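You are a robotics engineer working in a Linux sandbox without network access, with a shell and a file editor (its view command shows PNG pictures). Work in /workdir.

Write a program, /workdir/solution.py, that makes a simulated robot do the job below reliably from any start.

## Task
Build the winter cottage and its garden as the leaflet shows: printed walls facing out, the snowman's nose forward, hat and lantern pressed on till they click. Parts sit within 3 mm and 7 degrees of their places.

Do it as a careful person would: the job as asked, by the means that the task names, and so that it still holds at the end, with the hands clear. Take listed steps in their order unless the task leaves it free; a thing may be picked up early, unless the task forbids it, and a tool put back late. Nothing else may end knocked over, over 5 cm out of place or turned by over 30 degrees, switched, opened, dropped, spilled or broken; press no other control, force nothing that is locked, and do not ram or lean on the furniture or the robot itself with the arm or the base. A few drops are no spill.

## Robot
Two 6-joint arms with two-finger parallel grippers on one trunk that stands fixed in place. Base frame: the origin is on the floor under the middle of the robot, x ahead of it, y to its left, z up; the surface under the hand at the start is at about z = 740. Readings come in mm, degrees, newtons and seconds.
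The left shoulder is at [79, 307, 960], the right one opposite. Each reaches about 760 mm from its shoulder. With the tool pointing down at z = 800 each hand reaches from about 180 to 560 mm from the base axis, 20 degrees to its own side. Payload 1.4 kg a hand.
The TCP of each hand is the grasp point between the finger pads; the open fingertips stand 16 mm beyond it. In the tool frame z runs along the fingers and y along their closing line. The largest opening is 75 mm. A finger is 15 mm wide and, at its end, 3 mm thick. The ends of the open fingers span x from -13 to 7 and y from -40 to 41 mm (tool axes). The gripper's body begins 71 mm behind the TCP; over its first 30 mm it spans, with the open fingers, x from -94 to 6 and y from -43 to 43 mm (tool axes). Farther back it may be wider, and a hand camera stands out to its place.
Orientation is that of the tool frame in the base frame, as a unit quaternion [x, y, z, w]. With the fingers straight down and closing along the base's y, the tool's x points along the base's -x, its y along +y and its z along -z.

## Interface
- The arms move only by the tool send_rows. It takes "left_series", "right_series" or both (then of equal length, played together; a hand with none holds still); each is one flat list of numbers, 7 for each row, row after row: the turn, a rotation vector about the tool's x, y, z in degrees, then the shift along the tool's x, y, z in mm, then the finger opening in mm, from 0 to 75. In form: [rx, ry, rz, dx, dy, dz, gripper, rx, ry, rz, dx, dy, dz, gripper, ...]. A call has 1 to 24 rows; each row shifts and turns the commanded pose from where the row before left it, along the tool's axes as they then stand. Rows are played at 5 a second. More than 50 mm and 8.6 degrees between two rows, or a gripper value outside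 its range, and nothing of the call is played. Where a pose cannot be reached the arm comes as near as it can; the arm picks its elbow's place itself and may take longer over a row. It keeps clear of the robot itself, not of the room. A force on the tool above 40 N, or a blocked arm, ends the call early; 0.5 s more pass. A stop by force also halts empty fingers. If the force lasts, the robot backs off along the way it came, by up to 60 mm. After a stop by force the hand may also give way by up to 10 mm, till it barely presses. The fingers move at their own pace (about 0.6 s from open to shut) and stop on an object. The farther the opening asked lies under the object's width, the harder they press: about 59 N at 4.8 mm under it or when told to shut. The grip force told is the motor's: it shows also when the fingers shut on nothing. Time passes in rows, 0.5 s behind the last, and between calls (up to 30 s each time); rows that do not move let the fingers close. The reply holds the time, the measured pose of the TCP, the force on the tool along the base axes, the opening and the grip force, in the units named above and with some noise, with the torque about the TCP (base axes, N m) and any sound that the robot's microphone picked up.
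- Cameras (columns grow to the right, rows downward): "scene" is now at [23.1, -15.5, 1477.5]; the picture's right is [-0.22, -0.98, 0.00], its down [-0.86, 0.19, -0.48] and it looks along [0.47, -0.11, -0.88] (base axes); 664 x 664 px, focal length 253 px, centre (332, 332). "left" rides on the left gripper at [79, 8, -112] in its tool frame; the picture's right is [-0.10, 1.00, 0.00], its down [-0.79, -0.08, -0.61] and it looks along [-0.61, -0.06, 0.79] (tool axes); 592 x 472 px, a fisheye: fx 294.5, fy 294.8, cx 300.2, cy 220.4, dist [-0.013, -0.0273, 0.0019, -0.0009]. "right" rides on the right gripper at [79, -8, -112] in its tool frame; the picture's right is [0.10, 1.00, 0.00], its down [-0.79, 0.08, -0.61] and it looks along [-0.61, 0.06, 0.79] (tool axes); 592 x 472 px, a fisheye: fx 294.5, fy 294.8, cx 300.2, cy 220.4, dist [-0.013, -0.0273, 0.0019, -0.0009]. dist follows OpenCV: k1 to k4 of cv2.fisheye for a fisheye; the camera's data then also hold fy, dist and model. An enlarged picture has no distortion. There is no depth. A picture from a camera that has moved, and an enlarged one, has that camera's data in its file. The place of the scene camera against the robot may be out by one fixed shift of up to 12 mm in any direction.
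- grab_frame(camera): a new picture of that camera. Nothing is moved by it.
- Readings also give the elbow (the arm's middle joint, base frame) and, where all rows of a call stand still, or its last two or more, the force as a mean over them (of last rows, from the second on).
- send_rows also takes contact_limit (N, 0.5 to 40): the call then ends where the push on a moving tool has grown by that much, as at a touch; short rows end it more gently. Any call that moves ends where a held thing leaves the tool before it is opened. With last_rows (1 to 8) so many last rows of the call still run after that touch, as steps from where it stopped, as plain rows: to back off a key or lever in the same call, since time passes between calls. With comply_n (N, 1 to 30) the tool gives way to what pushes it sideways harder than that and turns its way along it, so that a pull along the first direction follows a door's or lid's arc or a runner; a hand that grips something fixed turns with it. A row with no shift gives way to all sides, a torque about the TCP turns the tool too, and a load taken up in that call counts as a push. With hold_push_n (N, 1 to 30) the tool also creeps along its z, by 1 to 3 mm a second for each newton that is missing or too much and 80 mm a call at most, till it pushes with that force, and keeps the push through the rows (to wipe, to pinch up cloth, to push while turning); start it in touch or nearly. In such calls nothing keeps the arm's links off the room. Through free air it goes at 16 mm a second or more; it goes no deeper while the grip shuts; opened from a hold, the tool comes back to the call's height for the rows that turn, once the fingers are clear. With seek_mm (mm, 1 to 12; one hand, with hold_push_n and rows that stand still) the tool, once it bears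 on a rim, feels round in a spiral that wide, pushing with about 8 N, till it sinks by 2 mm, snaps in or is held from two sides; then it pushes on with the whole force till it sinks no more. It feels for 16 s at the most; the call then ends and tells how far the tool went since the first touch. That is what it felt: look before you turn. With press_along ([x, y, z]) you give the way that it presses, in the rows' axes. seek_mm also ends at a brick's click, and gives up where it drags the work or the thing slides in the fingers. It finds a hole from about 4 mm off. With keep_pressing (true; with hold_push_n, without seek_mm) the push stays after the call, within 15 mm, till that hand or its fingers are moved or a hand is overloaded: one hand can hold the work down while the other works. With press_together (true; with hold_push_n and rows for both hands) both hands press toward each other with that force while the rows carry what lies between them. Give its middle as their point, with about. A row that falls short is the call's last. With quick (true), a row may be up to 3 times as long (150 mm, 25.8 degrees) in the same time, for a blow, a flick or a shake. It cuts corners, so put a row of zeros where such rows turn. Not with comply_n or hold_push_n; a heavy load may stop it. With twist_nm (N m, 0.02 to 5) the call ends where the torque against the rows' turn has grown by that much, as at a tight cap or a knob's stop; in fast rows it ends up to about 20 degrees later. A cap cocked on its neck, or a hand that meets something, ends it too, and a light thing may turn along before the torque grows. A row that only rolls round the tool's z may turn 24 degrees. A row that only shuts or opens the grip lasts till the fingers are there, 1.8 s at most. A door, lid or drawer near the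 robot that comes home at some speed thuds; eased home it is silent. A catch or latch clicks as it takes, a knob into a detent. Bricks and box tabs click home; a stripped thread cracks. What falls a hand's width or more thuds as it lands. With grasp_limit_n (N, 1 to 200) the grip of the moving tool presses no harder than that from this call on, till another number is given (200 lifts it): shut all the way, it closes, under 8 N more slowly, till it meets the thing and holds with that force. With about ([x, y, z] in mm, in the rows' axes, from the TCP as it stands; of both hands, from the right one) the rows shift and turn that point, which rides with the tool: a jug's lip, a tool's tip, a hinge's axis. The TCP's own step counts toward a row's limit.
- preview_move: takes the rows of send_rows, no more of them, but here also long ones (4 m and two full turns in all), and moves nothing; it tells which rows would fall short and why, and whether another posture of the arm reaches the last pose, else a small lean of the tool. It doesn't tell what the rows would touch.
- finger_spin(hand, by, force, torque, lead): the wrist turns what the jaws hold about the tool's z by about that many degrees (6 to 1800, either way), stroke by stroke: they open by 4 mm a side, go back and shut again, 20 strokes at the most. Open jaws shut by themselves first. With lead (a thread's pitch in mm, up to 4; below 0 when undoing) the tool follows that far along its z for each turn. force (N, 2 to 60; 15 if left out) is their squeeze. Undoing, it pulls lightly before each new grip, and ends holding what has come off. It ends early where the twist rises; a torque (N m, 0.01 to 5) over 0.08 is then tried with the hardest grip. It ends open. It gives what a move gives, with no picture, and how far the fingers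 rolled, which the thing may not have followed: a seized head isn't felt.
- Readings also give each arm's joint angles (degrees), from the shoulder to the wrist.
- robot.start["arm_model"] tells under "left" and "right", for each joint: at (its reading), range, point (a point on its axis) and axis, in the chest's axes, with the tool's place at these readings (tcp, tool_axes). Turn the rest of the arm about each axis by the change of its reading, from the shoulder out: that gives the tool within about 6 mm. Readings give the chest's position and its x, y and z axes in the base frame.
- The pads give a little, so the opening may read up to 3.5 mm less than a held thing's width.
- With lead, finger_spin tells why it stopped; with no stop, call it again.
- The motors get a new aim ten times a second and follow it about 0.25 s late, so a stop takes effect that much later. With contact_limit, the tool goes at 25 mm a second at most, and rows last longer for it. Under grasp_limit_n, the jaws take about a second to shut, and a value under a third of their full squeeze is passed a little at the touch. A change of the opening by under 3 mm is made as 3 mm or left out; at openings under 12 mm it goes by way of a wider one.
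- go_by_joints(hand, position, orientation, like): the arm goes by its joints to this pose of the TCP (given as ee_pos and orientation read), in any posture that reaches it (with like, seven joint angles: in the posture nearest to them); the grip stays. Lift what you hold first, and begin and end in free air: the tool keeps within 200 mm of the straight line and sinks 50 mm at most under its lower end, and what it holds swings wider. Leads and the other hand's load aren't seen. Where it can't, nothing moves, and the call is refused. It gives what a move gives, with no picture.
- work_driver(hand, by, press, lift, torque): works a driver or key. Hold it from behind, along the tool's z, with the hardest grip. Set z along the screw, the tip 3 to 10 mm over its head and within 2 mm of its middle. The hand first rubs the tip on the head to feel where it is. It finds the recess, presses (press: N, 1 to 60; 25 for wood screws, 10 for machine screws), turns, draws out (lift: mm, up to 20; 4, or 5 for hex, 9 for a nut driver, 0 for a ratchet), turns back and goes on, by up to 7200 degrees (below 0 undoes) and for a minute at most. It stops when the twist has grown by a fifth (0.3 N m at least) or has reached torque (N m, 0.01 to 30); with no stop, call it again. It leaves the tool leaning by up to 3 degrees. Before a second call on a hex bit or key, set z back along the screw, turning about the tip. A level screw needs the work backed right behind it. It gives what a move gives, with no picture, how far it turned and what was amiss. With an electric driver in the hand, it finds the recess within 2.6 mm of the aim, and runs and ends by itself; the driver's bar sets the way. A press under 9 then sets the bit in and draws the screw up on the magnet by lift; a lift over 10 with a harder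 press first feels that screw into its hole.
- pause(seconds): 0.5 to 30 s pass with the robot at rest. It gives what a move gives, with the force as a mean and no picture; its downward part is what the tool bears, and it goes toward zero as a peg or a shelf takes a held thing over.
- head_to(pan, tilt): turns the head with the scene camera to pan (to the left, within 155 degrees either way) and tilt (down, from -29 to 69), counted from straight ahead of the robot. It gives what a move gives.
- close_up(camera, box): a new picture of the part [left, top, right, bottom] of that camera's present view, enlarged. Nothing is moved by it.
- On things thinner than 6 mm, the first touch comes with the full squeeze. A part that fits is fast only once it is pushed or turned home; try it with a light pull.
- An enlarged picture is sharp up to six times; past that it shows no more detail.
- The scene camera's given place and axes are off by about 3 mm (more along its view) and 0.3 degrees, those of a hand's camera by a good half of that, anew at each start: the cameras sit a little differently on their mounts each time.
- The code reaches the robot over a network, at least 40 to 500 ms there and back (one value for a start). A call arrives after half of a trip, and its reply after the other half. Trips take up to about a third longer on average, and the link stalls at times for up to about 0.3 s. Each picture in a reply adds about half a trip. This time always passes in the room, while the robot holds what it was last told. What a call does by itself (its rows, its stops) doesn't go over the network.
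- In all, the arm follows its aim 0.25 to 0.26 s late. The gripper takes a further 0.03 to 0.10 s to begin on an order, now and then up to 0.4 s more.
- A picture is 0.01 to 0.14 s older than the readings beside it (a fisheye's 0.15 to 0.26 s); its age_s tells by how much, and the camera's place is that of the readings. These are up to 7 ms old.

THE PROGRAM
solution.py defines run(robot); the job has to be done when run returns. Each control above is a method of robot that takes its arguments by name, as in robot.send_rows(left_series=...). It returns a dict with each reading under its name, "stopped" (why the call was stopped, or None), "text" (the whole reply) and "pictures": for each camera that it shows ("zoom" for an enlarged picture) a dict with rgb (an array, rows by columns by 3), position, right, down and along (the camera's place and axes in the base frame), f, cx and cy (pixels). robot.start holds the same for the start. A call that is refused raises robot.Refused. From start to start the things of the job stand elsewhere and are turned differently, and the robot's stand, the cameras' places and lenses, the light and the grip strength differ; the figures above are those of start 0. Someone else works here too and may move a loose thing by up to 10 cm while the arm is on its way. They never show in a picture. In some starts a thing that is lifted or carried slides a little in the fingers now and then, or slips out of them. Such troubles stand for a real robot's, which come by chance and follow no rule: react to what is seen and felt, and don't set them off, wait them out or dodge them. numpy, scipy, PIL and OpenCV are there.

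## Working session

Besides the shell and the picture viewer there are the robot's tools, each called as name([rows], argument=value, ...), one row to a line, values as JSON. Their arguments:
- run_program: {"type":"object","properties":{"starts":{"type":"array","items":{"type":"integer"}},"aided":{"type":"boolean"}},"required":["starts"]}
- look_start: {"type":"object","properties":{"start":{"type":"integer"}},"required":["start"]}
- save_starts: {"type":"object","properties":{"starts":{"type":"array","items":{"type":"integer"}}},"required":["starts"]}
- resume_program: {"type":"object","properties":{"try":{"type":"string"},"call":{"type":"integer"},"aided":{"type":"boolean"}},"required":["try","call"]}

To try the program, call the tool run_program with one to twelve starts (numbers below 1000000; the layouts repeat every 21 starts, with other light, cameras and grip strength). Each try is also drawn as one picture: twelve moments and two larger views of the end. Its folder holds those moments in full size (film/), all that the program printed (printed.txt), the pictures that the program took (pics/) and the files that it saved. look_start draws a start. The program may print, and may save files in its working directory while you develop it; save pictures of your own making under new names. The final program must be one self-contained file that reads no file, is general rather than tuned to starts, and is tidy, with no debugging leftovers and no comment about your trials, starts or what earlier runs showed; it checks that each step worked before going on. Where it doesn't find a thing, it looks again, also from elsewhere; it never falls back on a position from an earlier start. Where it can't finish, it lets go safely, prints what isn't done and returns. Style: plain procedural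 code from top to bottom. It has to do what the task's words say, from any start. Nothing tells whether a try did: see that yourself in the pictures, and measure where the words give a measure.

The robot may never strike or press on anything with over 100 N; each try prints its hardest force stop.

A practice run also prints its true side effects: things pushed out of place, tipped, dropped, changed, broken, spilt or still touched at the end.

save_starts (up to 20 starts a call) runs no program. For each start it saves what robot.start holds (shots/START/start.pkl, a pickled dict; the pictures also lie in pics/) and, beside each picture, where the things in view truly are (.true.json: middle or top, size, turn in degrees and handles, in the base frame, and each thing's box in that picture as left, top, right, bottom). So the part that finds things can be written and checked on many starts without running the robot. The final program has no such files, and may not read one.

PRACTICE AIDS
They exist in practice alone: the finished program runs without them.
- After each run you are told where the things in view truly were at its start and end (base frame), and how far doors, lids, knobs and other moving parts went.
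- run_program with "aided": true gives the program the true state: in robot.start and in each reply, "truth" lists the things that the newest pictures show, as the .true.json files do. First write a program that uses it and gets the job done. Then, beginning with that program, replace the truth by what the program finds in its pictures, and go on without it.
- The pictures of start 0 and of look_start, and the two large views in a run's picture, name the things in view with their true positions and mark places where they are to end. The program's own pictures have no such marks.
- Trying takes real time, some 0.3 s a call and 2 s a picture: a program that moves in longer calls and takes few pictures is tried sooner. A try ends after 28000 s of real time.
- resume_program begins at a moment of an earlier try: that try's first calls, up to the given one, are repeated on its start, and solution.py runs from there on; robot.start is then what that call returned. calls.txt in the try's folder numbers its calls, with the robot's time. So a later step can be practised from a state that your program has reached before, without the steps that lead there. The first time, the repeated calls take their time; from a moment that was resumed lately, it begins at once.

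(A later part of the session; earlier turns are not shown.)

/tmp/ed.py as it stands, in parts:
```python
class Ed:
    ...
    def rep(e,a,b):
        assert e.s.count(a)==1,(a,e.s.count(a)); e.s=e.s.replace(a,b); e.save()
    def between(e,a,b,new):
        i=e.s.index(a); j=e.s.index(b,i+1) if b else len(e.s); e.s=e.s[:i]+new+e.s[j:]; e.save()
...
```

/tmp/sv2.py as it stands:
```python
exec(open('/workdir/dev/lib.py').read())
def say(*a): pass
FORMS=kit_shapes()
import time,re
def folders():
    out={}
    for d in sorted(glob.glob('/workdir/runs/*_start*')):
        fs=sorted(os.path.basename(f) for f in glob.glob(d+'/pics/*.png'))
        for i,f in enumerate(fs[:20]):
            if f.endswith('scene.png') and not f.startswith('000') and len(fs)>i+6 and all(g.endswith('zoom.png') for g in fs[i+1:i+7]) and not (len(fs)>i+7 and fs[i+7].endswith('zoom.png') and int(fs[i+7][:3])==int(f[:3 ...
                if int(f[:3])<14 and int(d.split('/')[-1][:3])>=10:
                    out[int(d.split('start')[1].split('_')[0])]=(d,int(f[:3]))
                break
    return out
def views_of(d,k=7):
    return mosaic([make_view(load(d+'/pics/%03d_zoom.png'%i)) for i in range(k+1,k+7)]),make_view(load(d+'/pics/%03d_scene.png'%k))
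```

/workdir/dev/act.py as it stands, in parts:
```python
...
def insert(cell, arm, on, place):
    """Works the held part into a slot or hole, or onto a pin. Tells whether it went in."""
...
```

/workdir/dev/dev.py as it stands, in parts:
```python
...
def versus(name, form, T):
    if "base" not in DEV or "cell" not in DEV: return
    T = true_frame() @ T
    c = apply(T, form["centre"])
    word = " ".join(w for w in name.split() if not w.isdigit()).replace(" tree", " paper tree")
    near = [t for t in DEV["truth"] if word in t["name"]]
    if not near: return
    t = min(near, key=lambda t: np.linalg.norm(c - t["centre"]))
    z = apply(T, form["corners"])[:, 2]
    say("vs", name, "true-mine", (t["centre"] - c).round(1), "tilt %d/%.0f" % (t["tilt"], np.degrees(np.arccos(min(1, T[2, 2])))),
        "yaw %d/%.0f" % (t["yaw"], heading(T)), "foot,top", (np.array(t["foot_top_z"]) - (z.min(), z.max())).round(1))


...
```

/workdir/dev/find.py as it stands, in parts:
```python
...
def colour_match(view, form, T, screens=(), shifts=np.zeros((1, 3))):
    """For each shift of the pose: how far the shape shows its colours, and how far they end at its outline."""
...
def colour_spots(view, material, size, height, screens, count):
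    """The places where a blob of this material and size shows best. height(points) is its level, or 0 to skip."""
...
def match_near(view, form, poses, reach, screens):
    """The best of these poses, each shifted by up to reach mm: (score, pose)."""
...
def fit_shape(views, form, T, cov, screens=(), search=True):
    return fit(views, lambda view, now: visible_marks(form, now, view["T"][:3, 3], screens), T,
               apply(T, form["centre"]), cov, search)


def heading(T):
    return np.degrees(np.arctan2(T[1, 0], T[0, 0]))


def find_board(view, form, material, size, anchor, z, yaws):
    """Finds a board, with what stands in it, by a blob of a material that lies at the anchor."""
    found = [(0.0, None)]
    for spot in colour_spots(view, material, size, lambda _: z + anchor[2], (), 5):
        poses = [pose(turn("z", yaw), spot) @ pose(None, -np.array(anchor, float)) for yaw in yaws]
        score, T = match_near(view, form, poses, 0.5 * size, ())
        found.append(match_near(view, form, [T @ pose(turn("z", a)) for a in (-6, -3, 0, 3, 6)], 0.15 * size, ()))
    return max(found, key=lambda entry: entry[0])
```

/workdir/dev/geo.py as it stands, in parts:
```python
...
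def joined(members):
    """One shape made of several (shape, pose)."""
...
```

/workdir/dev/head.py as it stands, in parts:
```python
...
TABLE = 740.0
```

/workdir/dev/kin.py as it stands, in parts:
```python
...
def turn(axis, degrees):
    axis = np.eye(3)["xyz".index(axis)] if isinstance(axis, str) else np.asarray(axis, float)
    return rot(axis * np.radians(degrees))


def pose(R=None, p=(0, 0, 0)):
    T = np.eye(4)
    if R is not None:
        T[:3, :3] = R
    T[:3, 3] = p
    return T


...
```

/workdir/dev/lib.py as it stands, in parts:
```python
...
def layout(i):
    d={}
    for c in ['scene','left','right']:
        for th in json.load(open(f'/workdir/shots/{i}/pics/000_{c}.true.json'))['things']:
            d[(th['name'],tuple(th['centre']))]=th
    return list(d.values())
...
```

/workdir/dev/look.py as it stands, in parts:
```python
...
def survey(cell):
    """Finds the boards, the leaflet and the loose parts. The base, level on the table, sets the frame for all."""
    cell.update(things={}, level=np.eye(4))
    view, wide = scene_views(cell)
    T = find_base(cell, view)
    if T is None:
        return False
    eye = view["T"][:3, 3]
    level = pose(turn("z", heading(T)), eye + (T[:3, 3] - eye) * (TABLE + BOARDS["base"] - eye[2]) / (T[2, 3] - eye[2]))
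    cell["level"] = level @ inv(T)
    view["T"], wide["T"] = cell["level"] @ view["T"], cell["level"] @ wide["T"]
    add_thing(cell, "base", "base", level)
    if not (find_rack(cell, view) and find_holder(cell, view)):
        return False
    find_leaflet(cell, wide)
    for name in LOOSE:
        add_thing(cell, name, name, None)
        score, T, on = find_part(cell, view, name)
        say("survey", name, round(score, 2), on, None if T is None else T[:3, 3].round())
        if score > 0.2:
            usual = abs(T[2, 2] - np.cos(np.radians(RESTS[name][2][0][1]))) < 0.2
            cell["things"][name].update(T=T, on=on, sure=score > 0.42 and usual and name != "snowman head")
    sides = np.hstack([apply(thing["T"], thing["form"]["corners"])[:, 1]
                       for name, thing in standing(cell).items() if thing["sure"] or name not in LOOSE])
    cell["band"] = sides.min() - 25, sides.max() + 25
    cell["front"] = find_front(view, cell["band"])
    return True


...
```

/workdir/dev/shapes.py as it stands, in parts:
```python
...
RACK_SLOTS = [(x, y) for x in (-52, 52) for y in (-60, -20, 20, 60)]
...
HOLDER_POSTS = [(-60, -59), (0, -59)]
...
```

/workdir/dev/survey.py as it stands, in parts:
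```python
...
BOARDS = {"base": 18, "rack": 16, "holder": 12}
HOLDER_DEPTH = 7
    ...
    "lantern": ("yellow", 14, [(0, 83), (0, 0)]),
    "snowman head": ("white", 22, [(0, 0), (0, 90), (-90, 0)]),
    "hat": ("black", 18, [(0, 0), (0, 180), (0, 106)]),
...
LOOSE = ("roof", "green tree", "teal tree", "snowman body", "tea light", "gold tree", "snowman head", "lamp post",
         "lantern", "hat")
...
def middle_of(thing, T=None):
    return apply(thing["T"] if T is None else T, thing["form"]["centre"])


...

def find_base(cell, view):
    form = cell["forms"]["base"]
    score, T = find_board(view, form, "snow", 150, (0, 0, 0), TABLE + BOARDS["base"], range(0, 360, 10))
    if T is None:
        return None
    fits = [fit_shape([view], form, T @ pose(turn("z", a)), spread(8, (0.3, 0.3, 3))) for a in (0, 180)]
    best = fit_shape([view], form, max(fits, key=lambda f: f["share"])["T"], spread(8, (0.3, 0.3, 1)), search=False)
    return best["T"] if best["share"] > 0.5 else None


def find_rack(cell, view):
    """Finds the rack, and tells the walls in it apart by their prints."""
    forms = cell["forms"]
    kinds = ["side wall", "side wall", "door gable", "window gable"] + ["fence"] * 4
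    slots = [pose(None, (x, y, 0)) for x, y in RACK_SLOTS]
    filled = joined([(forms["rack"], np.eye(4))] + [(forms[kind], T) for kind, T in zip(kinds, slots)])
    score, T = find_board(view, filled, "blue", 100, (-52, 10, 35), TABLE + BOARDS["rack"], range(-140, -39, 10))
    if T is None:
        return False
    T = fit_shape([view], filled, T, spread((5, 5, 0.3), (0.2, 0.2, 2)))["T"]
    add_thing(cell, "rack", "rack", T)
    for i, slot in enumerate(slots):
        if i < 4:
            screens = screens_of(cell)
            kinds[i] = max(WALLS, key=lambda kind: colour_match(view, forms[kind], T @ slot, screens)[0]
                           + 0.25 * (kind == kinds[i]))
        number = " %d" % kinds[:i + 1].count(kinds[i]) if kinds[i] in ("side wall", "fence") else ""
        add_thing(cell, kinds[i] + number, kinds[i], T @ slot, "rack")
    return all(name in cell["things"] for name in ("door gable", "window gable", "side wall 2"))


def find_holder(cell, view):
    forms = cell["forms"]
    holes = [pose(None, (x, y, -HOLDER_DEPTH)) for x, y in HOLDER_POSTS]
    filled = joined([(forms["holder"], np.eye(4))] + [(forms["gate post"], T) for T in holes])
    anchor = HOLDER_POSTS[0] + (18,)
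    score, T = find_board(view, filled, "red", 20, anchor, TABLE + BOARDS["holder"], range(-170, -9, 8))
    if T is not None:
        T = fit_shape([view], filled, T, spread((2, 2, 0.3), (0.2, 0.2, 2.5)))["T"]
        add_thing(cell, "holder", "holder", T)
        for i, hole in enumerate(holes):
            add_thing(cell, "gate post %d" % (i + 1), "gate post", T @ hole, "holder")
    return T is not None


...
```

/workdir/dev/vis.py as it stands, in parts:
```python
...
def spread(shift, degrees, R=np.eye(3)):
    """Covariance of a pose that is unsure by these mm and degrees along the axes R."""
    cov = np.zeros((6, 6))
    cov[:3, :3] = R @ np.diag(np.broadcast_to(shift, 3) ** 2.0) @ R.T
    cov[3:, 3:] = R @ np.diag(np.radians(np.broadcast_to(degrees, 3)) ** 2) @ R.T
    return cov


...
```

```bash
cd /workdir/dev; cat vis.py
```

```text
# ---------------------------------------------------------------- pictures

def make_view(picture):
    """A picture with its camera: T holds the camera's right, down, along and place."""
    axes = np.array([picture["right"], picture["down"], picture["along"]], float).T
    rgb = np.asarray(picture["rgb"], np.float32)
    return {"T": pose(Rotation.from_matrix(axes).as_matrix(), picture["position"]), "rgb": rgb, "f": picture["f"],
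            "fy": picture.get("fy", picture["f"]), "cx": picture["cx"], "cy": picture["cy"],
            "dist": picture["dist"] if picture.get("model") == "fisheye" else None}


def project(view, points):
    x, y, z = np.moveaxis(apply(inv(view["T"]), points), -1, 0)
    if view["dist"] is None:
        scale = 1 / np.maximum(z, 1.0)
    else:
        r = np.maximum(np.hypot(x, y), 1e-9)
        t = np.minimum(np.arctan2(r, z), 1.5)
        k = view["dist"]
        scale = t * (1 + t * t * (k[0] + t * t * (k[1] + t * t * (k[2] + t * t * k[3])))) / r
    return np.stack([view["cx"] + view["f"] * x * scale, view["cy"] + view["fy"] * y * scale], -1) - PIXEL_CENTRE


def in_picture(view, uv, margin=3):
    height, width = view["rgb"].shape[:2]
    ok = (uv[..., 0] > margin) & (uv[..., 0] < width - 1 - margin) & (uv[..., 1] > margin)
    ok &= uv[..., 1] < height - 1 - margin
    if view["dist"] is not None:
        ok &= np.hypot(uv[..., 0] - view["cx"], uv[..., 1] - view["cy"]) < 285
    return ok


def sample(image, uv):
    uv = np.asarray(uv, np.float32)
    return cv2.remap(image, uv[..., 0], uv[..., 1], cv2.INTER_LINEAR, borderMode=cv2.BORDER_REPLICATE)


def shifted(T, pivot, twist):
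    """The pose T, shifted by twist[:3] and turned by twist[3:] about the pivot."""
    R = rot(twist[3:])
    return pose(R, pivot + twist[:3] - R @ pivot) @ T


def spread(shift, degrees, R=np.eye(3)):
    """Covariance of a pose that is unsure by these mm and degrees along the axes R."""
    cov = np.zeros((6, 6))
    cov[:3, :3] = R @ np.diag(np.broadcast_to(shift, 3) ** 2.0) @ R.T
    cov[3:, 3:] = R @ np.diag(np.radians(np.broadcast_to(degrees, 3)) ** 2) @ R.T
    return cov


def picture_edges(view, marks, pivot):
    """Where the edge points fall in the picture, their normals, and how they move with a twist about the pivot."""
    uv = project(view, marks[:, :3])
    flow = np.stack([project(view, marks[:, :3] + 0.1 * e) - uv for e in np.eye(3)], 2) * 10
    tangent = np.einsum("nij,nj->ni", flow, marks[:, 3:6])
    length = np.linalg.norm(tangent, axis=1)
    scale = np.linalg.norm(flow, axis=(1, 2)) / np.sqrt(2)
    normal = np.stack([-tangent[:, 1], tangent[:, 0]], 1) / np.maximum(length, 1e-9)[:, None]
    side = np.sign(np.einsum("ni,nij,nj->n", normal, flow, marks[:, 6:]))
    normal[side < 0] *= -1
    motion = np.concatenate([flow, np.cross((marks[:, :3] - pivot)[:, None, :], flow)], 2)
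    ok = in_picture(view, uv) & (length > 0.25 * scale)
    return {"uv": uv[ok], "normal": normal[ok], "signed": side[ok] != 0, "motion": motion[ok], "scale": scale[ok]}


def edge_maps(rgb, shrink):
    """Edge strength (0 to 1) across 8 directions, then of a rise in brightness along 16."""
    tone = np.log(cv2.GaussianBlur(rgb, (0, 0), 0.7) + 30)
    tone = cv2.resize(tone, None, fx=1 / shrink, fy=1 / shrink, interpolation=cv2.INTER_AREA)
    tone = cv2.transform(tone, 2.2 * np.eye(3) - 0.4)
    gx, gy = (cv2.Sobel(tone, cv2.CV_32F, *d, scale=0.25) for d in ((1, 0), (0, 1)))
    xx, xy, yy, lx, ly = (cv2.transform(a, np.full((1, 3), 1 / 3)) for a in (gx * gx, gx * gy, gy * gy, gx, gy))
    maps = []
    for k in range(24):
        c, s = float(np.cos(k * np.pi / 8)), float(np.sin(k * np.pi / 8))
        along = np.sqrt(np.abs(s * s * xx - 2 * c * s * xy + c * c * yy))
        if k < 8:
            e = np.maximum(np.sqrt(np.abs(c * c * xx + 2 * c * s * xy + s * s * yy)) - along, 0)
        else:
            e = np.maximum(-c * lx - s * ly - along, 0)
        maps.append(cv2.GaussianBlur(e * e / (e * e + (0.1 if k < 8 else 0.25) ** 2), (0, 0), 0.8))
    return np.array(maps)


def coarse_search(views, edges, cov):
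    """The twist within the covariance that lays most edge points on edges of the pictures."""
    rng = np.random.default_rng(0)
    sizes, axes = np.linalg.eigh(cov)
    root = axes * np.sqrt(sizes.clip(0))
    parts = []
    for view, e in zip(views, edges):
        if len(e["uv"]) < 5:
            continue
        keep = rng.permutation(len(e["uv"]))[:220]
        k = np.round(np.arctan2(e["normal"][keep, 1], e["normal"][keep, 0]) * 8 / np.pi).astype(int)
        motion = (e["motion"][keep] @ root).astype(np.float32)
        reach = np.sqrt((motion ** 2).sum((1, 2)).mean())
        low = np.maximum(e["uv"].min(0) - 3 * reach - 16, 0).astype(int)
        high = (e["uv"].max(0) + 3 * reach + 16).astype(int)
        parts.append((view["rgb"][low[1]:high[1], low[0]:high[0]], (e["uv"][keep] - low).astype(np.float32), motion,
                      np.where(e["signed"][keep], 8 + k % 16, k % 8), reach, {}))
    if not parts:
        return np.zeros(6)
    width, best = 1.0, np.zeros((1, 6))
    for count in (2500, 900, 600, 500, 400):
        tries = best[rng.integers(len(best), size=count)] + width * rng.standard_normal((count, 6))
        tries[:len(best)] = best
        score = -0.006 * (tries ** 2).sum(1)
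        for rgb, uv, motion, channel, reach, maps in parts:
            least = np.log2(max(rgb.shape) / 450)
            shrink = int(2 ** np.clip(np.round(max(least, np.log2(reach * width / 3.5 + 1e-6))), 0, 3))
            if shrink not in maps:
                maps[shrink] = edge_maps(rgb, shrink)
            at = (uv[:, :, None] + motion @ tries.T.astype(np.float32) + 0.5) / shrink
            u = np.clip(at[:, 0].astype(int), 0, maps[shrink].shape[2] - 1)
            v = np.clip(at[:, 1].astype(int), 0, maps[shrink].shape[1] - 1)
            score += maps[shrink][channel[:, None], v, u].sum(0) / sum(len(p[1]) for p in parts)
        best = tries[np.argsort(-score)[:max(4, count // 80)]]
        width *= 0.42
    return root @ best[0]


def nearest_edges(view, e, reach):
    """For each edge point, the distance along its normal to the best edge within reach, and that edge's strength."""
    steps = np.arange(-np.ceil(reach) - 1.5, np.ceil(reach) + 1.6, 0.5)
    along = e["normal"][:, ::-1] * [1, -1]
    line = e["uv"][:, None] + steps[None, :, None] * e["normal"][:, None]
    profile = sum(sample(view["rgb"], line + t * along[:, None]) for t in (-1, 0, 1)) / 3
    profile = gaussian_filter1d(profile, 1.2, axis=1, mode="nearest")
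    rise = (profile[:, 2:] - profile[:, :-2]) / (profile.mean(1, keepdims=True) + 30)
    strength = np.where(e["signed"][:, None], np.maximum(rise.mean(2), 0), np.sqrt(rise.mean(2) ** 2 + 5 * rise.var(2)))
    steps = steps[1:-1]
    peak = (strength[:, 1:-1] >= strength[:, :-2]) & (strength[:, 1:-1] > strength[:, 2:])
    worth = peak * strength[:, 1:-1] / (strength[:, 1:-1] + 0.06) * np.exp(-0.5 * (steps[1:-1] / (0.8 * reach)) ** 2)
    k = worth.argmax(1) + 1
    a, b, c = (strength[np.arange(len(k)), k + d] for d in (-1, 0, 1))
    offset = steps[k] + 0.25 * (a - c) / np.minimum(a - 2 * b + c, -1e-9)
    return np.clip(offset, -reach - 1, reach + 1), np.where(worth.max(1) > 0, b, 0)


def fit(views, find_marks, T, pivot, cov, search=True):
    """Fits edges to pictures, starting at pose T with the covariance cov about the pivot.

    find_marks(view, T) gives the visible edge points. Returns the pose, its covariance and the share of points on edges.
    """
    pivot = np.asarray(pivot, float)
    twist = np.zeros(6)
    if search:
        edges = [picture_edges(view, find_marks(view, T), pivot) for view in views]
        twist = coarse_search(views, edges, cov)
    prior = np.linalg.inv(cov + 1e-12 * np.eye(6))
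    for reach in (4, 3, 2.5, 2, 2):
        now = shifted(T, pivot, twist)
        rows, offsets, weights, units = [np.zeros((0, 6))], [[]], [[]], [[]]
        for view in views:
            e = picture_edges(view, find_marks(view, now), pivot + twist[:3])
            if len(e["uv"]) < 5:
                continue
            unit = max(1.0, 0.22 * np.median(e["scale"]))
            offset, strength = nearest_edges(view, e, reach * unit)
            rows.append(np.einsum("ni,nij->nj", e["normal"], e["motion"]) / unit)
            offsets.append(offset / unit)
            weights.append(strength ** 2 / (strength ** 2 + np.where(e["signed"], 0.05, 0.02) ** 2))
            units.append(np.full(len(offset), min(1.0, 150 / len(offset))))
        rows, offsets, weights, units = np.vstack(rows), np.hstack(offsets), np.hstack(weights), np.hstack(units)
        step = np.zeros(6)
        for _ in range(4):
            left = offsets - rows @ step
            w = units * weights / (1 + (left / (0.25 * reach)) ** 2) ** 2
            info = rows.T @ (w[:, None] * rows) + prior
            step = np.linalg.solve(info, rows.T @ (w * offsets) - prior @ twist)
        twist = twist + step
    share = float(np.mean(weights * (np.abs(offsets - rows @ step) < 1.0))) if len(rows) else 0.0
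    return {"T": shifted(T, pivot, twist), "cov": np.linalg.inv(info), "share": share, "count": len(rows),
            "twist": twist, "surprise": float(np.sqrt(twist @ prior @ twist))}


def mosaic(views):
    """Joins enlarged pictures, taken from one place, into one view."""
    f = max(view["f"] for view in views)
    spans = np.array([(np.array([[0, 0], view["rgb"].shape[1::-1]]) - (view["cx"], view["cy"])) * f / view["f"]
                      for view in views])
    low = np.floor(spans[:, 0].min(0))
    size = tuple(int(n) for n in spans[:, 1].max(0) - low)
    rgb = np.zeros(size[::-1] + (3,), np.float32)
    for view, span in zip(views, spans):
        k = f / view["f"]
        shift = span[0] - low + (k - 1) * PIXEL_CENTRE
        cv2.warpAffine(view["rgb"], np.array([[k, 0, shift[0]], [0, k, shift[1]]]), size, rgb, cv2.INTER_LINEAR,
                       cv2.BORDER_TRANSPARENT)
    return {"T": views[0]["T"], "rgb": rgb, "f": f, "fy": f, "cx": -low[0], "cy": -low[1], "dist": None}
```

```bash
cd /workdir; cat > /tmp/t2.py <<'EOF'
exec(open('/tmp/sv2.py').read())
F=folders()
def cands(view, form, material, size, anchor, z, yaws, N):
    rough = [match_near(view, form, [pose(turn("z", yaw), spot) @ pose(None, -np.array(anchor, float))], 0.5 * size, ())
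             for spot in colour_spots(view, material, size, lambda _: z + anchor[2], (), 5) for yaw in yaws]
    out=[]
    for sc,T in sorted(rough,key=lambda e:-e[0])[:N]:
        T=fit_shape([view],form,T,spread((0.1*size+2,0.1*size+2,6),(0.3,0.3,5)))["T"]
        f=fit_shape([view],form,T,spread((3,3,4),(0.3,0.3,1.5)))
        out.append((sc,colour_match(view,form,f['T'])[0],f['share'],f['T']))
    return out
forms=FORMS
kinds = ["side wall", "side wall", "door gable", "window gable"] + ["fence"] * 4
slots = [pose(None, (x, y, 0)) for x, y in RACK_SLOTS]
rack = joined([(forms["rack"], np.eye(4))] + [(forms[kind], T) for kind, T in zip(kinds, slots)])
holes = [pose(None, (x, y, -HOLDER_DEPTH)) for x, y in HOLDER_POSTS]
holder = joined([(forms["holder"], np.eye(4))] + [(forms["gate post"], T) for T in holes])
for s in map(int,sys.argv[1:]):
    view,wide=views_of(*F[s])
    for nm,a in (('base',(forms['base'],'snow',150,(0,0,0),758,range(0,360,10))),('rack',(rack,"blue", 100, (-52, 10, 35), 756, range(-140, -39, 10))),('holder',(holder,"red",20,HOLDER_POSTS[0] + (18,),752,range(-170,-9,8)))):
        t=time.time()
        c=cands(view,*a,16)
        print(s,nm,'%.1fs'%(time.time()-t))
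        for sc,col,sh,T in c: print('    %.2f %.2f %.2f'%(sc,col,sh),T[:3,3].round(),round(heading(T)))
EOF
python3 /tmp/t2.py 126 109 | cut -c1-60 | paste - - - | column -t
```

```text
bash: column: command not found
```

```bash
cd /workdir; python3 /tmp/t2.py 126 109 | cut -c1-60 | paste - - -
```

```text
126 base 2.9s	    0.74 0.37 0.14 [ 605. -116.  753.] 113	    0.67 0.34 0.12 [ 602. -115.  757.] 113
    0.67 0.96 0.99 [ 528. -129.  760.] -90	    0.66 0.36 0.13 [ 603. -116.  756.] 113	    0.66 0.70 0.28 [ 528. -129.  760.] 90
    0.63 0.51 0.08 [ 542. -113.  757.] -68	    0.63 0.96 0.99 [ 528. -129.  760.] -90	    0.63 0.96 0.99 [ 528. -129.  760.] -90
    0.63 0.70 0.08 [ 536. -130.  756.] 50	    0.61 0.70 0.28 [ 528. -129.  760.] 90	    0.61 0.45 0.05 [513. -97. 759.] 72
    0.61 0.96 0.99 [ 528. -129.  760.] -90	    0.61 0.30 0.12 [ 568. -168.  761.] -180	    0.60 0.70 0.28 [ 528. -129.  760.] 90
    0.59 0.96 0.99 [ 528. -129.  760.] -90	    0.58 0.14 0.13 [576. -96. 758.] 162	126 rack 5.8s
    0.50 0.82 0.87 [543. 137. 758.] -92	    0.48 0.82 0.87 [543. 137. 758.] -92	    0.44 0.82 0.87 [543. 137. 758.] -92
    0.41 0.48 0.32 [538. 147. 756.] -102	    0.41 0.32 0.33 [ 117. -402.  759.] -77	    0.39 0.25 0.27 [512. 171. 755.] -140
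    0.36 0.44 0.32 [ 166. -374.  757.] -62	    0.36 0.27 0.31 [523. 144. 751.] -119	    0.35 0.25 0.29 [ 170. -297.  756.] -51
    0.33 0.36 0.28 [528. 176. 758.] -130	    0.33 0.33 0.30 [ 151. -240.  753.] -40	    0.33 0.20 0.29 [ 118. -294.  755.] -42
    0.32 0.32 0.32 [229. 266. 755.] -136	    0.32 0.38 0.30 [571. 140. 757.] -59	    0.31 0.42 0.31 [561. 137. 753.] -79
    0.31 0.30 0.34 [222. 264. 757.] -137	126 holder 2.3s	    0.62 0.64 0.83 [ 542. -367.  754.] -90
    0.53 0.64 0.84 [ 542. -367.  754.] -90	    0.50 0.64 0.83 [ 542. -367.  754.] -90	    0.49 0.42 0.20 [ 560. -328.  747.] -14
    0.47 0.41 0.25 [ 450. -445.  757.] -158	    0.45 0.39 0.26 [ 447. -383.  751.] -162	    0.45 0.39 0.20 [ 566. -339.  749.] -21
    0.45 0.42 0.23 [ 456. -388.  753.] -156	    0.45 0.37 0.21 [ 438. -378.  754.] -170	    0.44 0.39 0.24 [ 555. -258.  749.] -5
    0.44 0.49 0.22 [ 458. -449.  750.] -156	    0.43 0.40 0.24 [ 438. -438.  753.] -171	    0.43 0.42 0.27 [ 552. -317.  747.] -5
    0.42 0.38 0.44 [ 544. -429.  751.] -90	    0.41 0.33 0.25 [606. 111. 752.] -116	    0.41 0.34 0.19 [ 569. -376.  752.] -47
109 base 2.8s	    0.77 0.97 0.99 [375. -61. 759.] -90	    0.71 0.97 0.99 [375. -61. 759.] -90
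    0.67 0.70 0.25 [375. -61. 760.] 90	    0.64 0.44 0.14 [304. -61. 759.] 91	    0.64 0.55 0.04 [376. -69. 759.] 110
    0.63 0.43 0.06 [373. -58. 756.] 26	    0.61 0.70 0.25 [375. -61. 760.] 90	    0.61 0.51 0.05 [ 354. -104.  758.] -150
    0.60 0.58 0.12 [376. -53. 758.] -103	    0.60 0.97 0.99 [375. -61. 759.] -90	    0.59 0.31 0.18 [ 415. -102.  757.] 0
    0.59 0.31 0.08 [345. -77. 757.] 41	    0.56 0.39 0.07 [442. -46. 757.] -126	    0.55 0.42 0.11 [378. -72. 757.] -72
    0.55 0.43 0.12 [443. -75. 764.] 67	    0.54 0.31 0.08 [ 395. -123.  758.] -37	109 rack 5.7s
    0.51 0.72 0.90 [439. 220. 756.] -92	    0.49 0.32 0.09 [ 180. -305.  759.] -51	    0.46 0.22 0.19 [404. 267. 755.] -147
    0.45 0.72 0.90 [439. 220. 756.] -92	    0.42 0.72 0.90 [439. 220. 756.] -92	    0.42 0.30 0.09 [170. -10. 756.] -40
    0.42 0.32 0.11 [ 139. -402.  754.] -59	    0.42 0.35 0.07 [ 177. -305.  758.] -43	    0.40 0.25 0.11 [ 233. -266.  757.] -62
    0.40 0.23 0.15 [ 169. -431.  758.] -73	    0.39 0.26 0.13 [ 151. -351.  758.] -43	    0.39 0.21 0.08 [ 157. -265.  756.] -80
    0.39 0.44 0.32 [452. 221. 758.] -77	    0.39 0.71 0.90 [439. 220. 757.] -92	    0.38 0.30 0.27 [415. 235. 755.] -119
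    0.37 0.29 0.22 [420. 269. 755.] -134	109 holder 2.7s	    0.59 0.63 0.76 [ 398. -315.  755.] -90
    0.51 0.63 0.76 [ 398. -315.  755.] -90	    0.47 0.37 0.20 [ 300. -331.  750.] -164	    0.46 0.47 0.17 [ 291. -385.  751.] -171
    0.45 0.40 0.23 [ 409. -268.  750.] -9	    0.44 0.37 0.20 [ 408. -207.  753.] -10	    0.44 0.63 0.76 [ 398. -315.  755.] -90
    0.43 0.45 0.18 [ 357. -342.  752.] -123	    0.42 0.38 0.20 [ 387. -330.  753.] -103	    0.42 0.37 0.17 [ 349. -339.  750.] -130
    0.42 0.35 0.13 [ 314. -397.  752.] -155	    0.42 0.44 0.16 [ 417. -279.  751.] -18	    0.42 0.39 0.16 [ 326. -399.  753.] -146
    0.42 0.40 0.14 [ 312. -336.  752.] -156	    0.42 0.42 0.19 [ 373. -334.  753.] -111	    0.42 0.41 0.13 [ 338. -343.  753.] -137
```

```bash
cd /workdir/dev; python3 - <<'EOF'
import sys
sys.path.insert(0,'/workdir/dev'); from ed import Ed
e=Ed('find.py')
s=open('find.py').read()
i=s.index('def find_board(')
s=s[:i]+'''def find_board(view, form, material, size, anchor, z, yaws, rise=0.3):
    """Finds a board, with what stands in it: roughly by a blob of a material at the anchor, then by its edges."""
    rough = [match_near(view, form, [pose(turn("z", yaw), spot) @ pose(None, -np.array(anchor, float))], 0.5 * size, ())
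             for spot in colour_spots(view, material, size, lambda _: z + anchor[2], (), 6) for yaw in yaws]
    best = {"share": 0.52, "T": None}
    for _, T in sorted(rough, key=lambda entry: -entry[0])[:60]:
        for shift, angle in ((0.1 * size + 2, 5), (3, 1.5)):
            found = fit_shape([view], form, T, spread((shift, shift, rise), (0.25, 0.25, angle)))
            T = found["T"]
        best = max(best, found, key=lambda entry: entry["share"])
        if best["share"] > 0.7:
            break
    return best["T"]
'''
open('find.py','w').write(s)
e=Ed('survey.py')
e.between('def find_base(cell, view):','def find_rack(','')
e.rep('''    score, T = find_board(view, filled, "blue", 100, (-52, 10, 35), TABLE + BOARDS["rack"], range(-140, -39, 10))
    if T is None:
        return False
    T = fit_shape([view], filled, T, spread((5, 5, 0.3), (0.2, 0.2, 2)))["T"]
''','''    T = find_board(view, filled, "blue", 100, (-52, 10, 35), TABLE + BOARDS["rack"], range(-190, 11, 10))
    if T is None:
        return False
''')
e.rep('''    anchor = HOLDER_POSTS[0] + (18,)
    score, T = find_board(view, filled, "red", 20, anchor, TABLE + BOARDS["holder"], range(-170, -9, 8))
    if T is not None:
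        T = fit_shape([view], filled, T, spread((2, 2, 0.3), (0.2, 0.2, 2.5)))["T"]
''','''    T = find_board(view, filled, "red", 20, HOLDER_POSTS[0] + (18,), TABLE + BOARDS["holder"], range(-202, 23, 8))
    if T is not None:
''')
e=Ed('look.py')
e.rep('''    T = find_base(cell, view)
''','''    T = find_board(view, cell["forms"]["base"], "snow", 150, (0, 0, 0), TABLE + BOARDS["base"], range(0, 360, 10), 8)
''')
EOF
cat ed.py; grep -n "def find_rack" -B3 -A3 survey.py; grep -n "find_base" *.py
cat > /tmp/t3.py <<'EOF'
exec(open('/tmp/sv2.py').read())
F=folders()
S=sorted(F)[int(sys.argv[1])::2]
for s in S:
    t=time.time(); cell={'forms':FORMS}
    views=views_of(*F[s])
    scene_views=lambda c: views
    ok=survey(cell); tr=layout(s%21); out=[]
    if not ok: print(s,'FAIL',list(cell['things']),flush=True); continue
    for n in LOOSE:
        th=cell['things'][n]; w=n.replace(' tree',' paper tree'); c=[x for x in tr if w in x['name']]
        if th['T'] is None: out.append(n+':none'); continue
        d=min([np.linalg.norm((middle_of(th)-x['centre'])[:2]) for x in c] or [-1])
        if d>16 or (not th['sure'] and n!='snowman head'): out.append('%s:%.0f%s'%(n,d,'' if th['sure'] else '?'))
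    print(s%21,s,[(cell['things'][b]['T'][:2,3].round().tolist(),round(heading(cell['things'][b]['T']),1)) for b in BOARDS],out,'%.0fs'%(time.time()-t),flush=True)
    pickle.dump({k:(v['T'],v['sure'],v['on']) for k,v in cell['things'].items()},open('/tmp/svres_%d.pkl'%s,'wb'))
EOF
export OMP_NUM_THREADS=1; (python3 /tmp/t3.py 0 > /tmp/t3_0.txt 2>&1 &); (python3 /tmp/t3.py 1 > /tmp/t3_1.txt 2>&1 &); sleep 1
```

```text
class Ed:
    def __init__(e,f): e.f='/workdir/dev/'+f; e.s=open(e.f).read()
    def rep(e,a,b):
        assert e.s.count(a)==1,(a,e.s.count(a)); e.s=e.s.replace(a,b); e.save()
    def between(e,a,b,new):
        i=e.s.index(a); j=e.s.index(b,i+1) if b else len(e.s); e.s=e.s[:i]+new+e.s[j:]; e.save()
    def save(e): open(e.f,'w').write(e.s)
149-    return poses[orange.argmax()] if orange.max() > np.median(orange) + 0.25 else None
150-
151-
152:def find_rack(cell, view):
153-    """Finds the rack, and tells the walls in it apart by their prints."""
154-    forms = cell["forms"]
155-    kinds = ["side wall", "side wall", "door gable", "window gable"] + ["fence"] * 4
```

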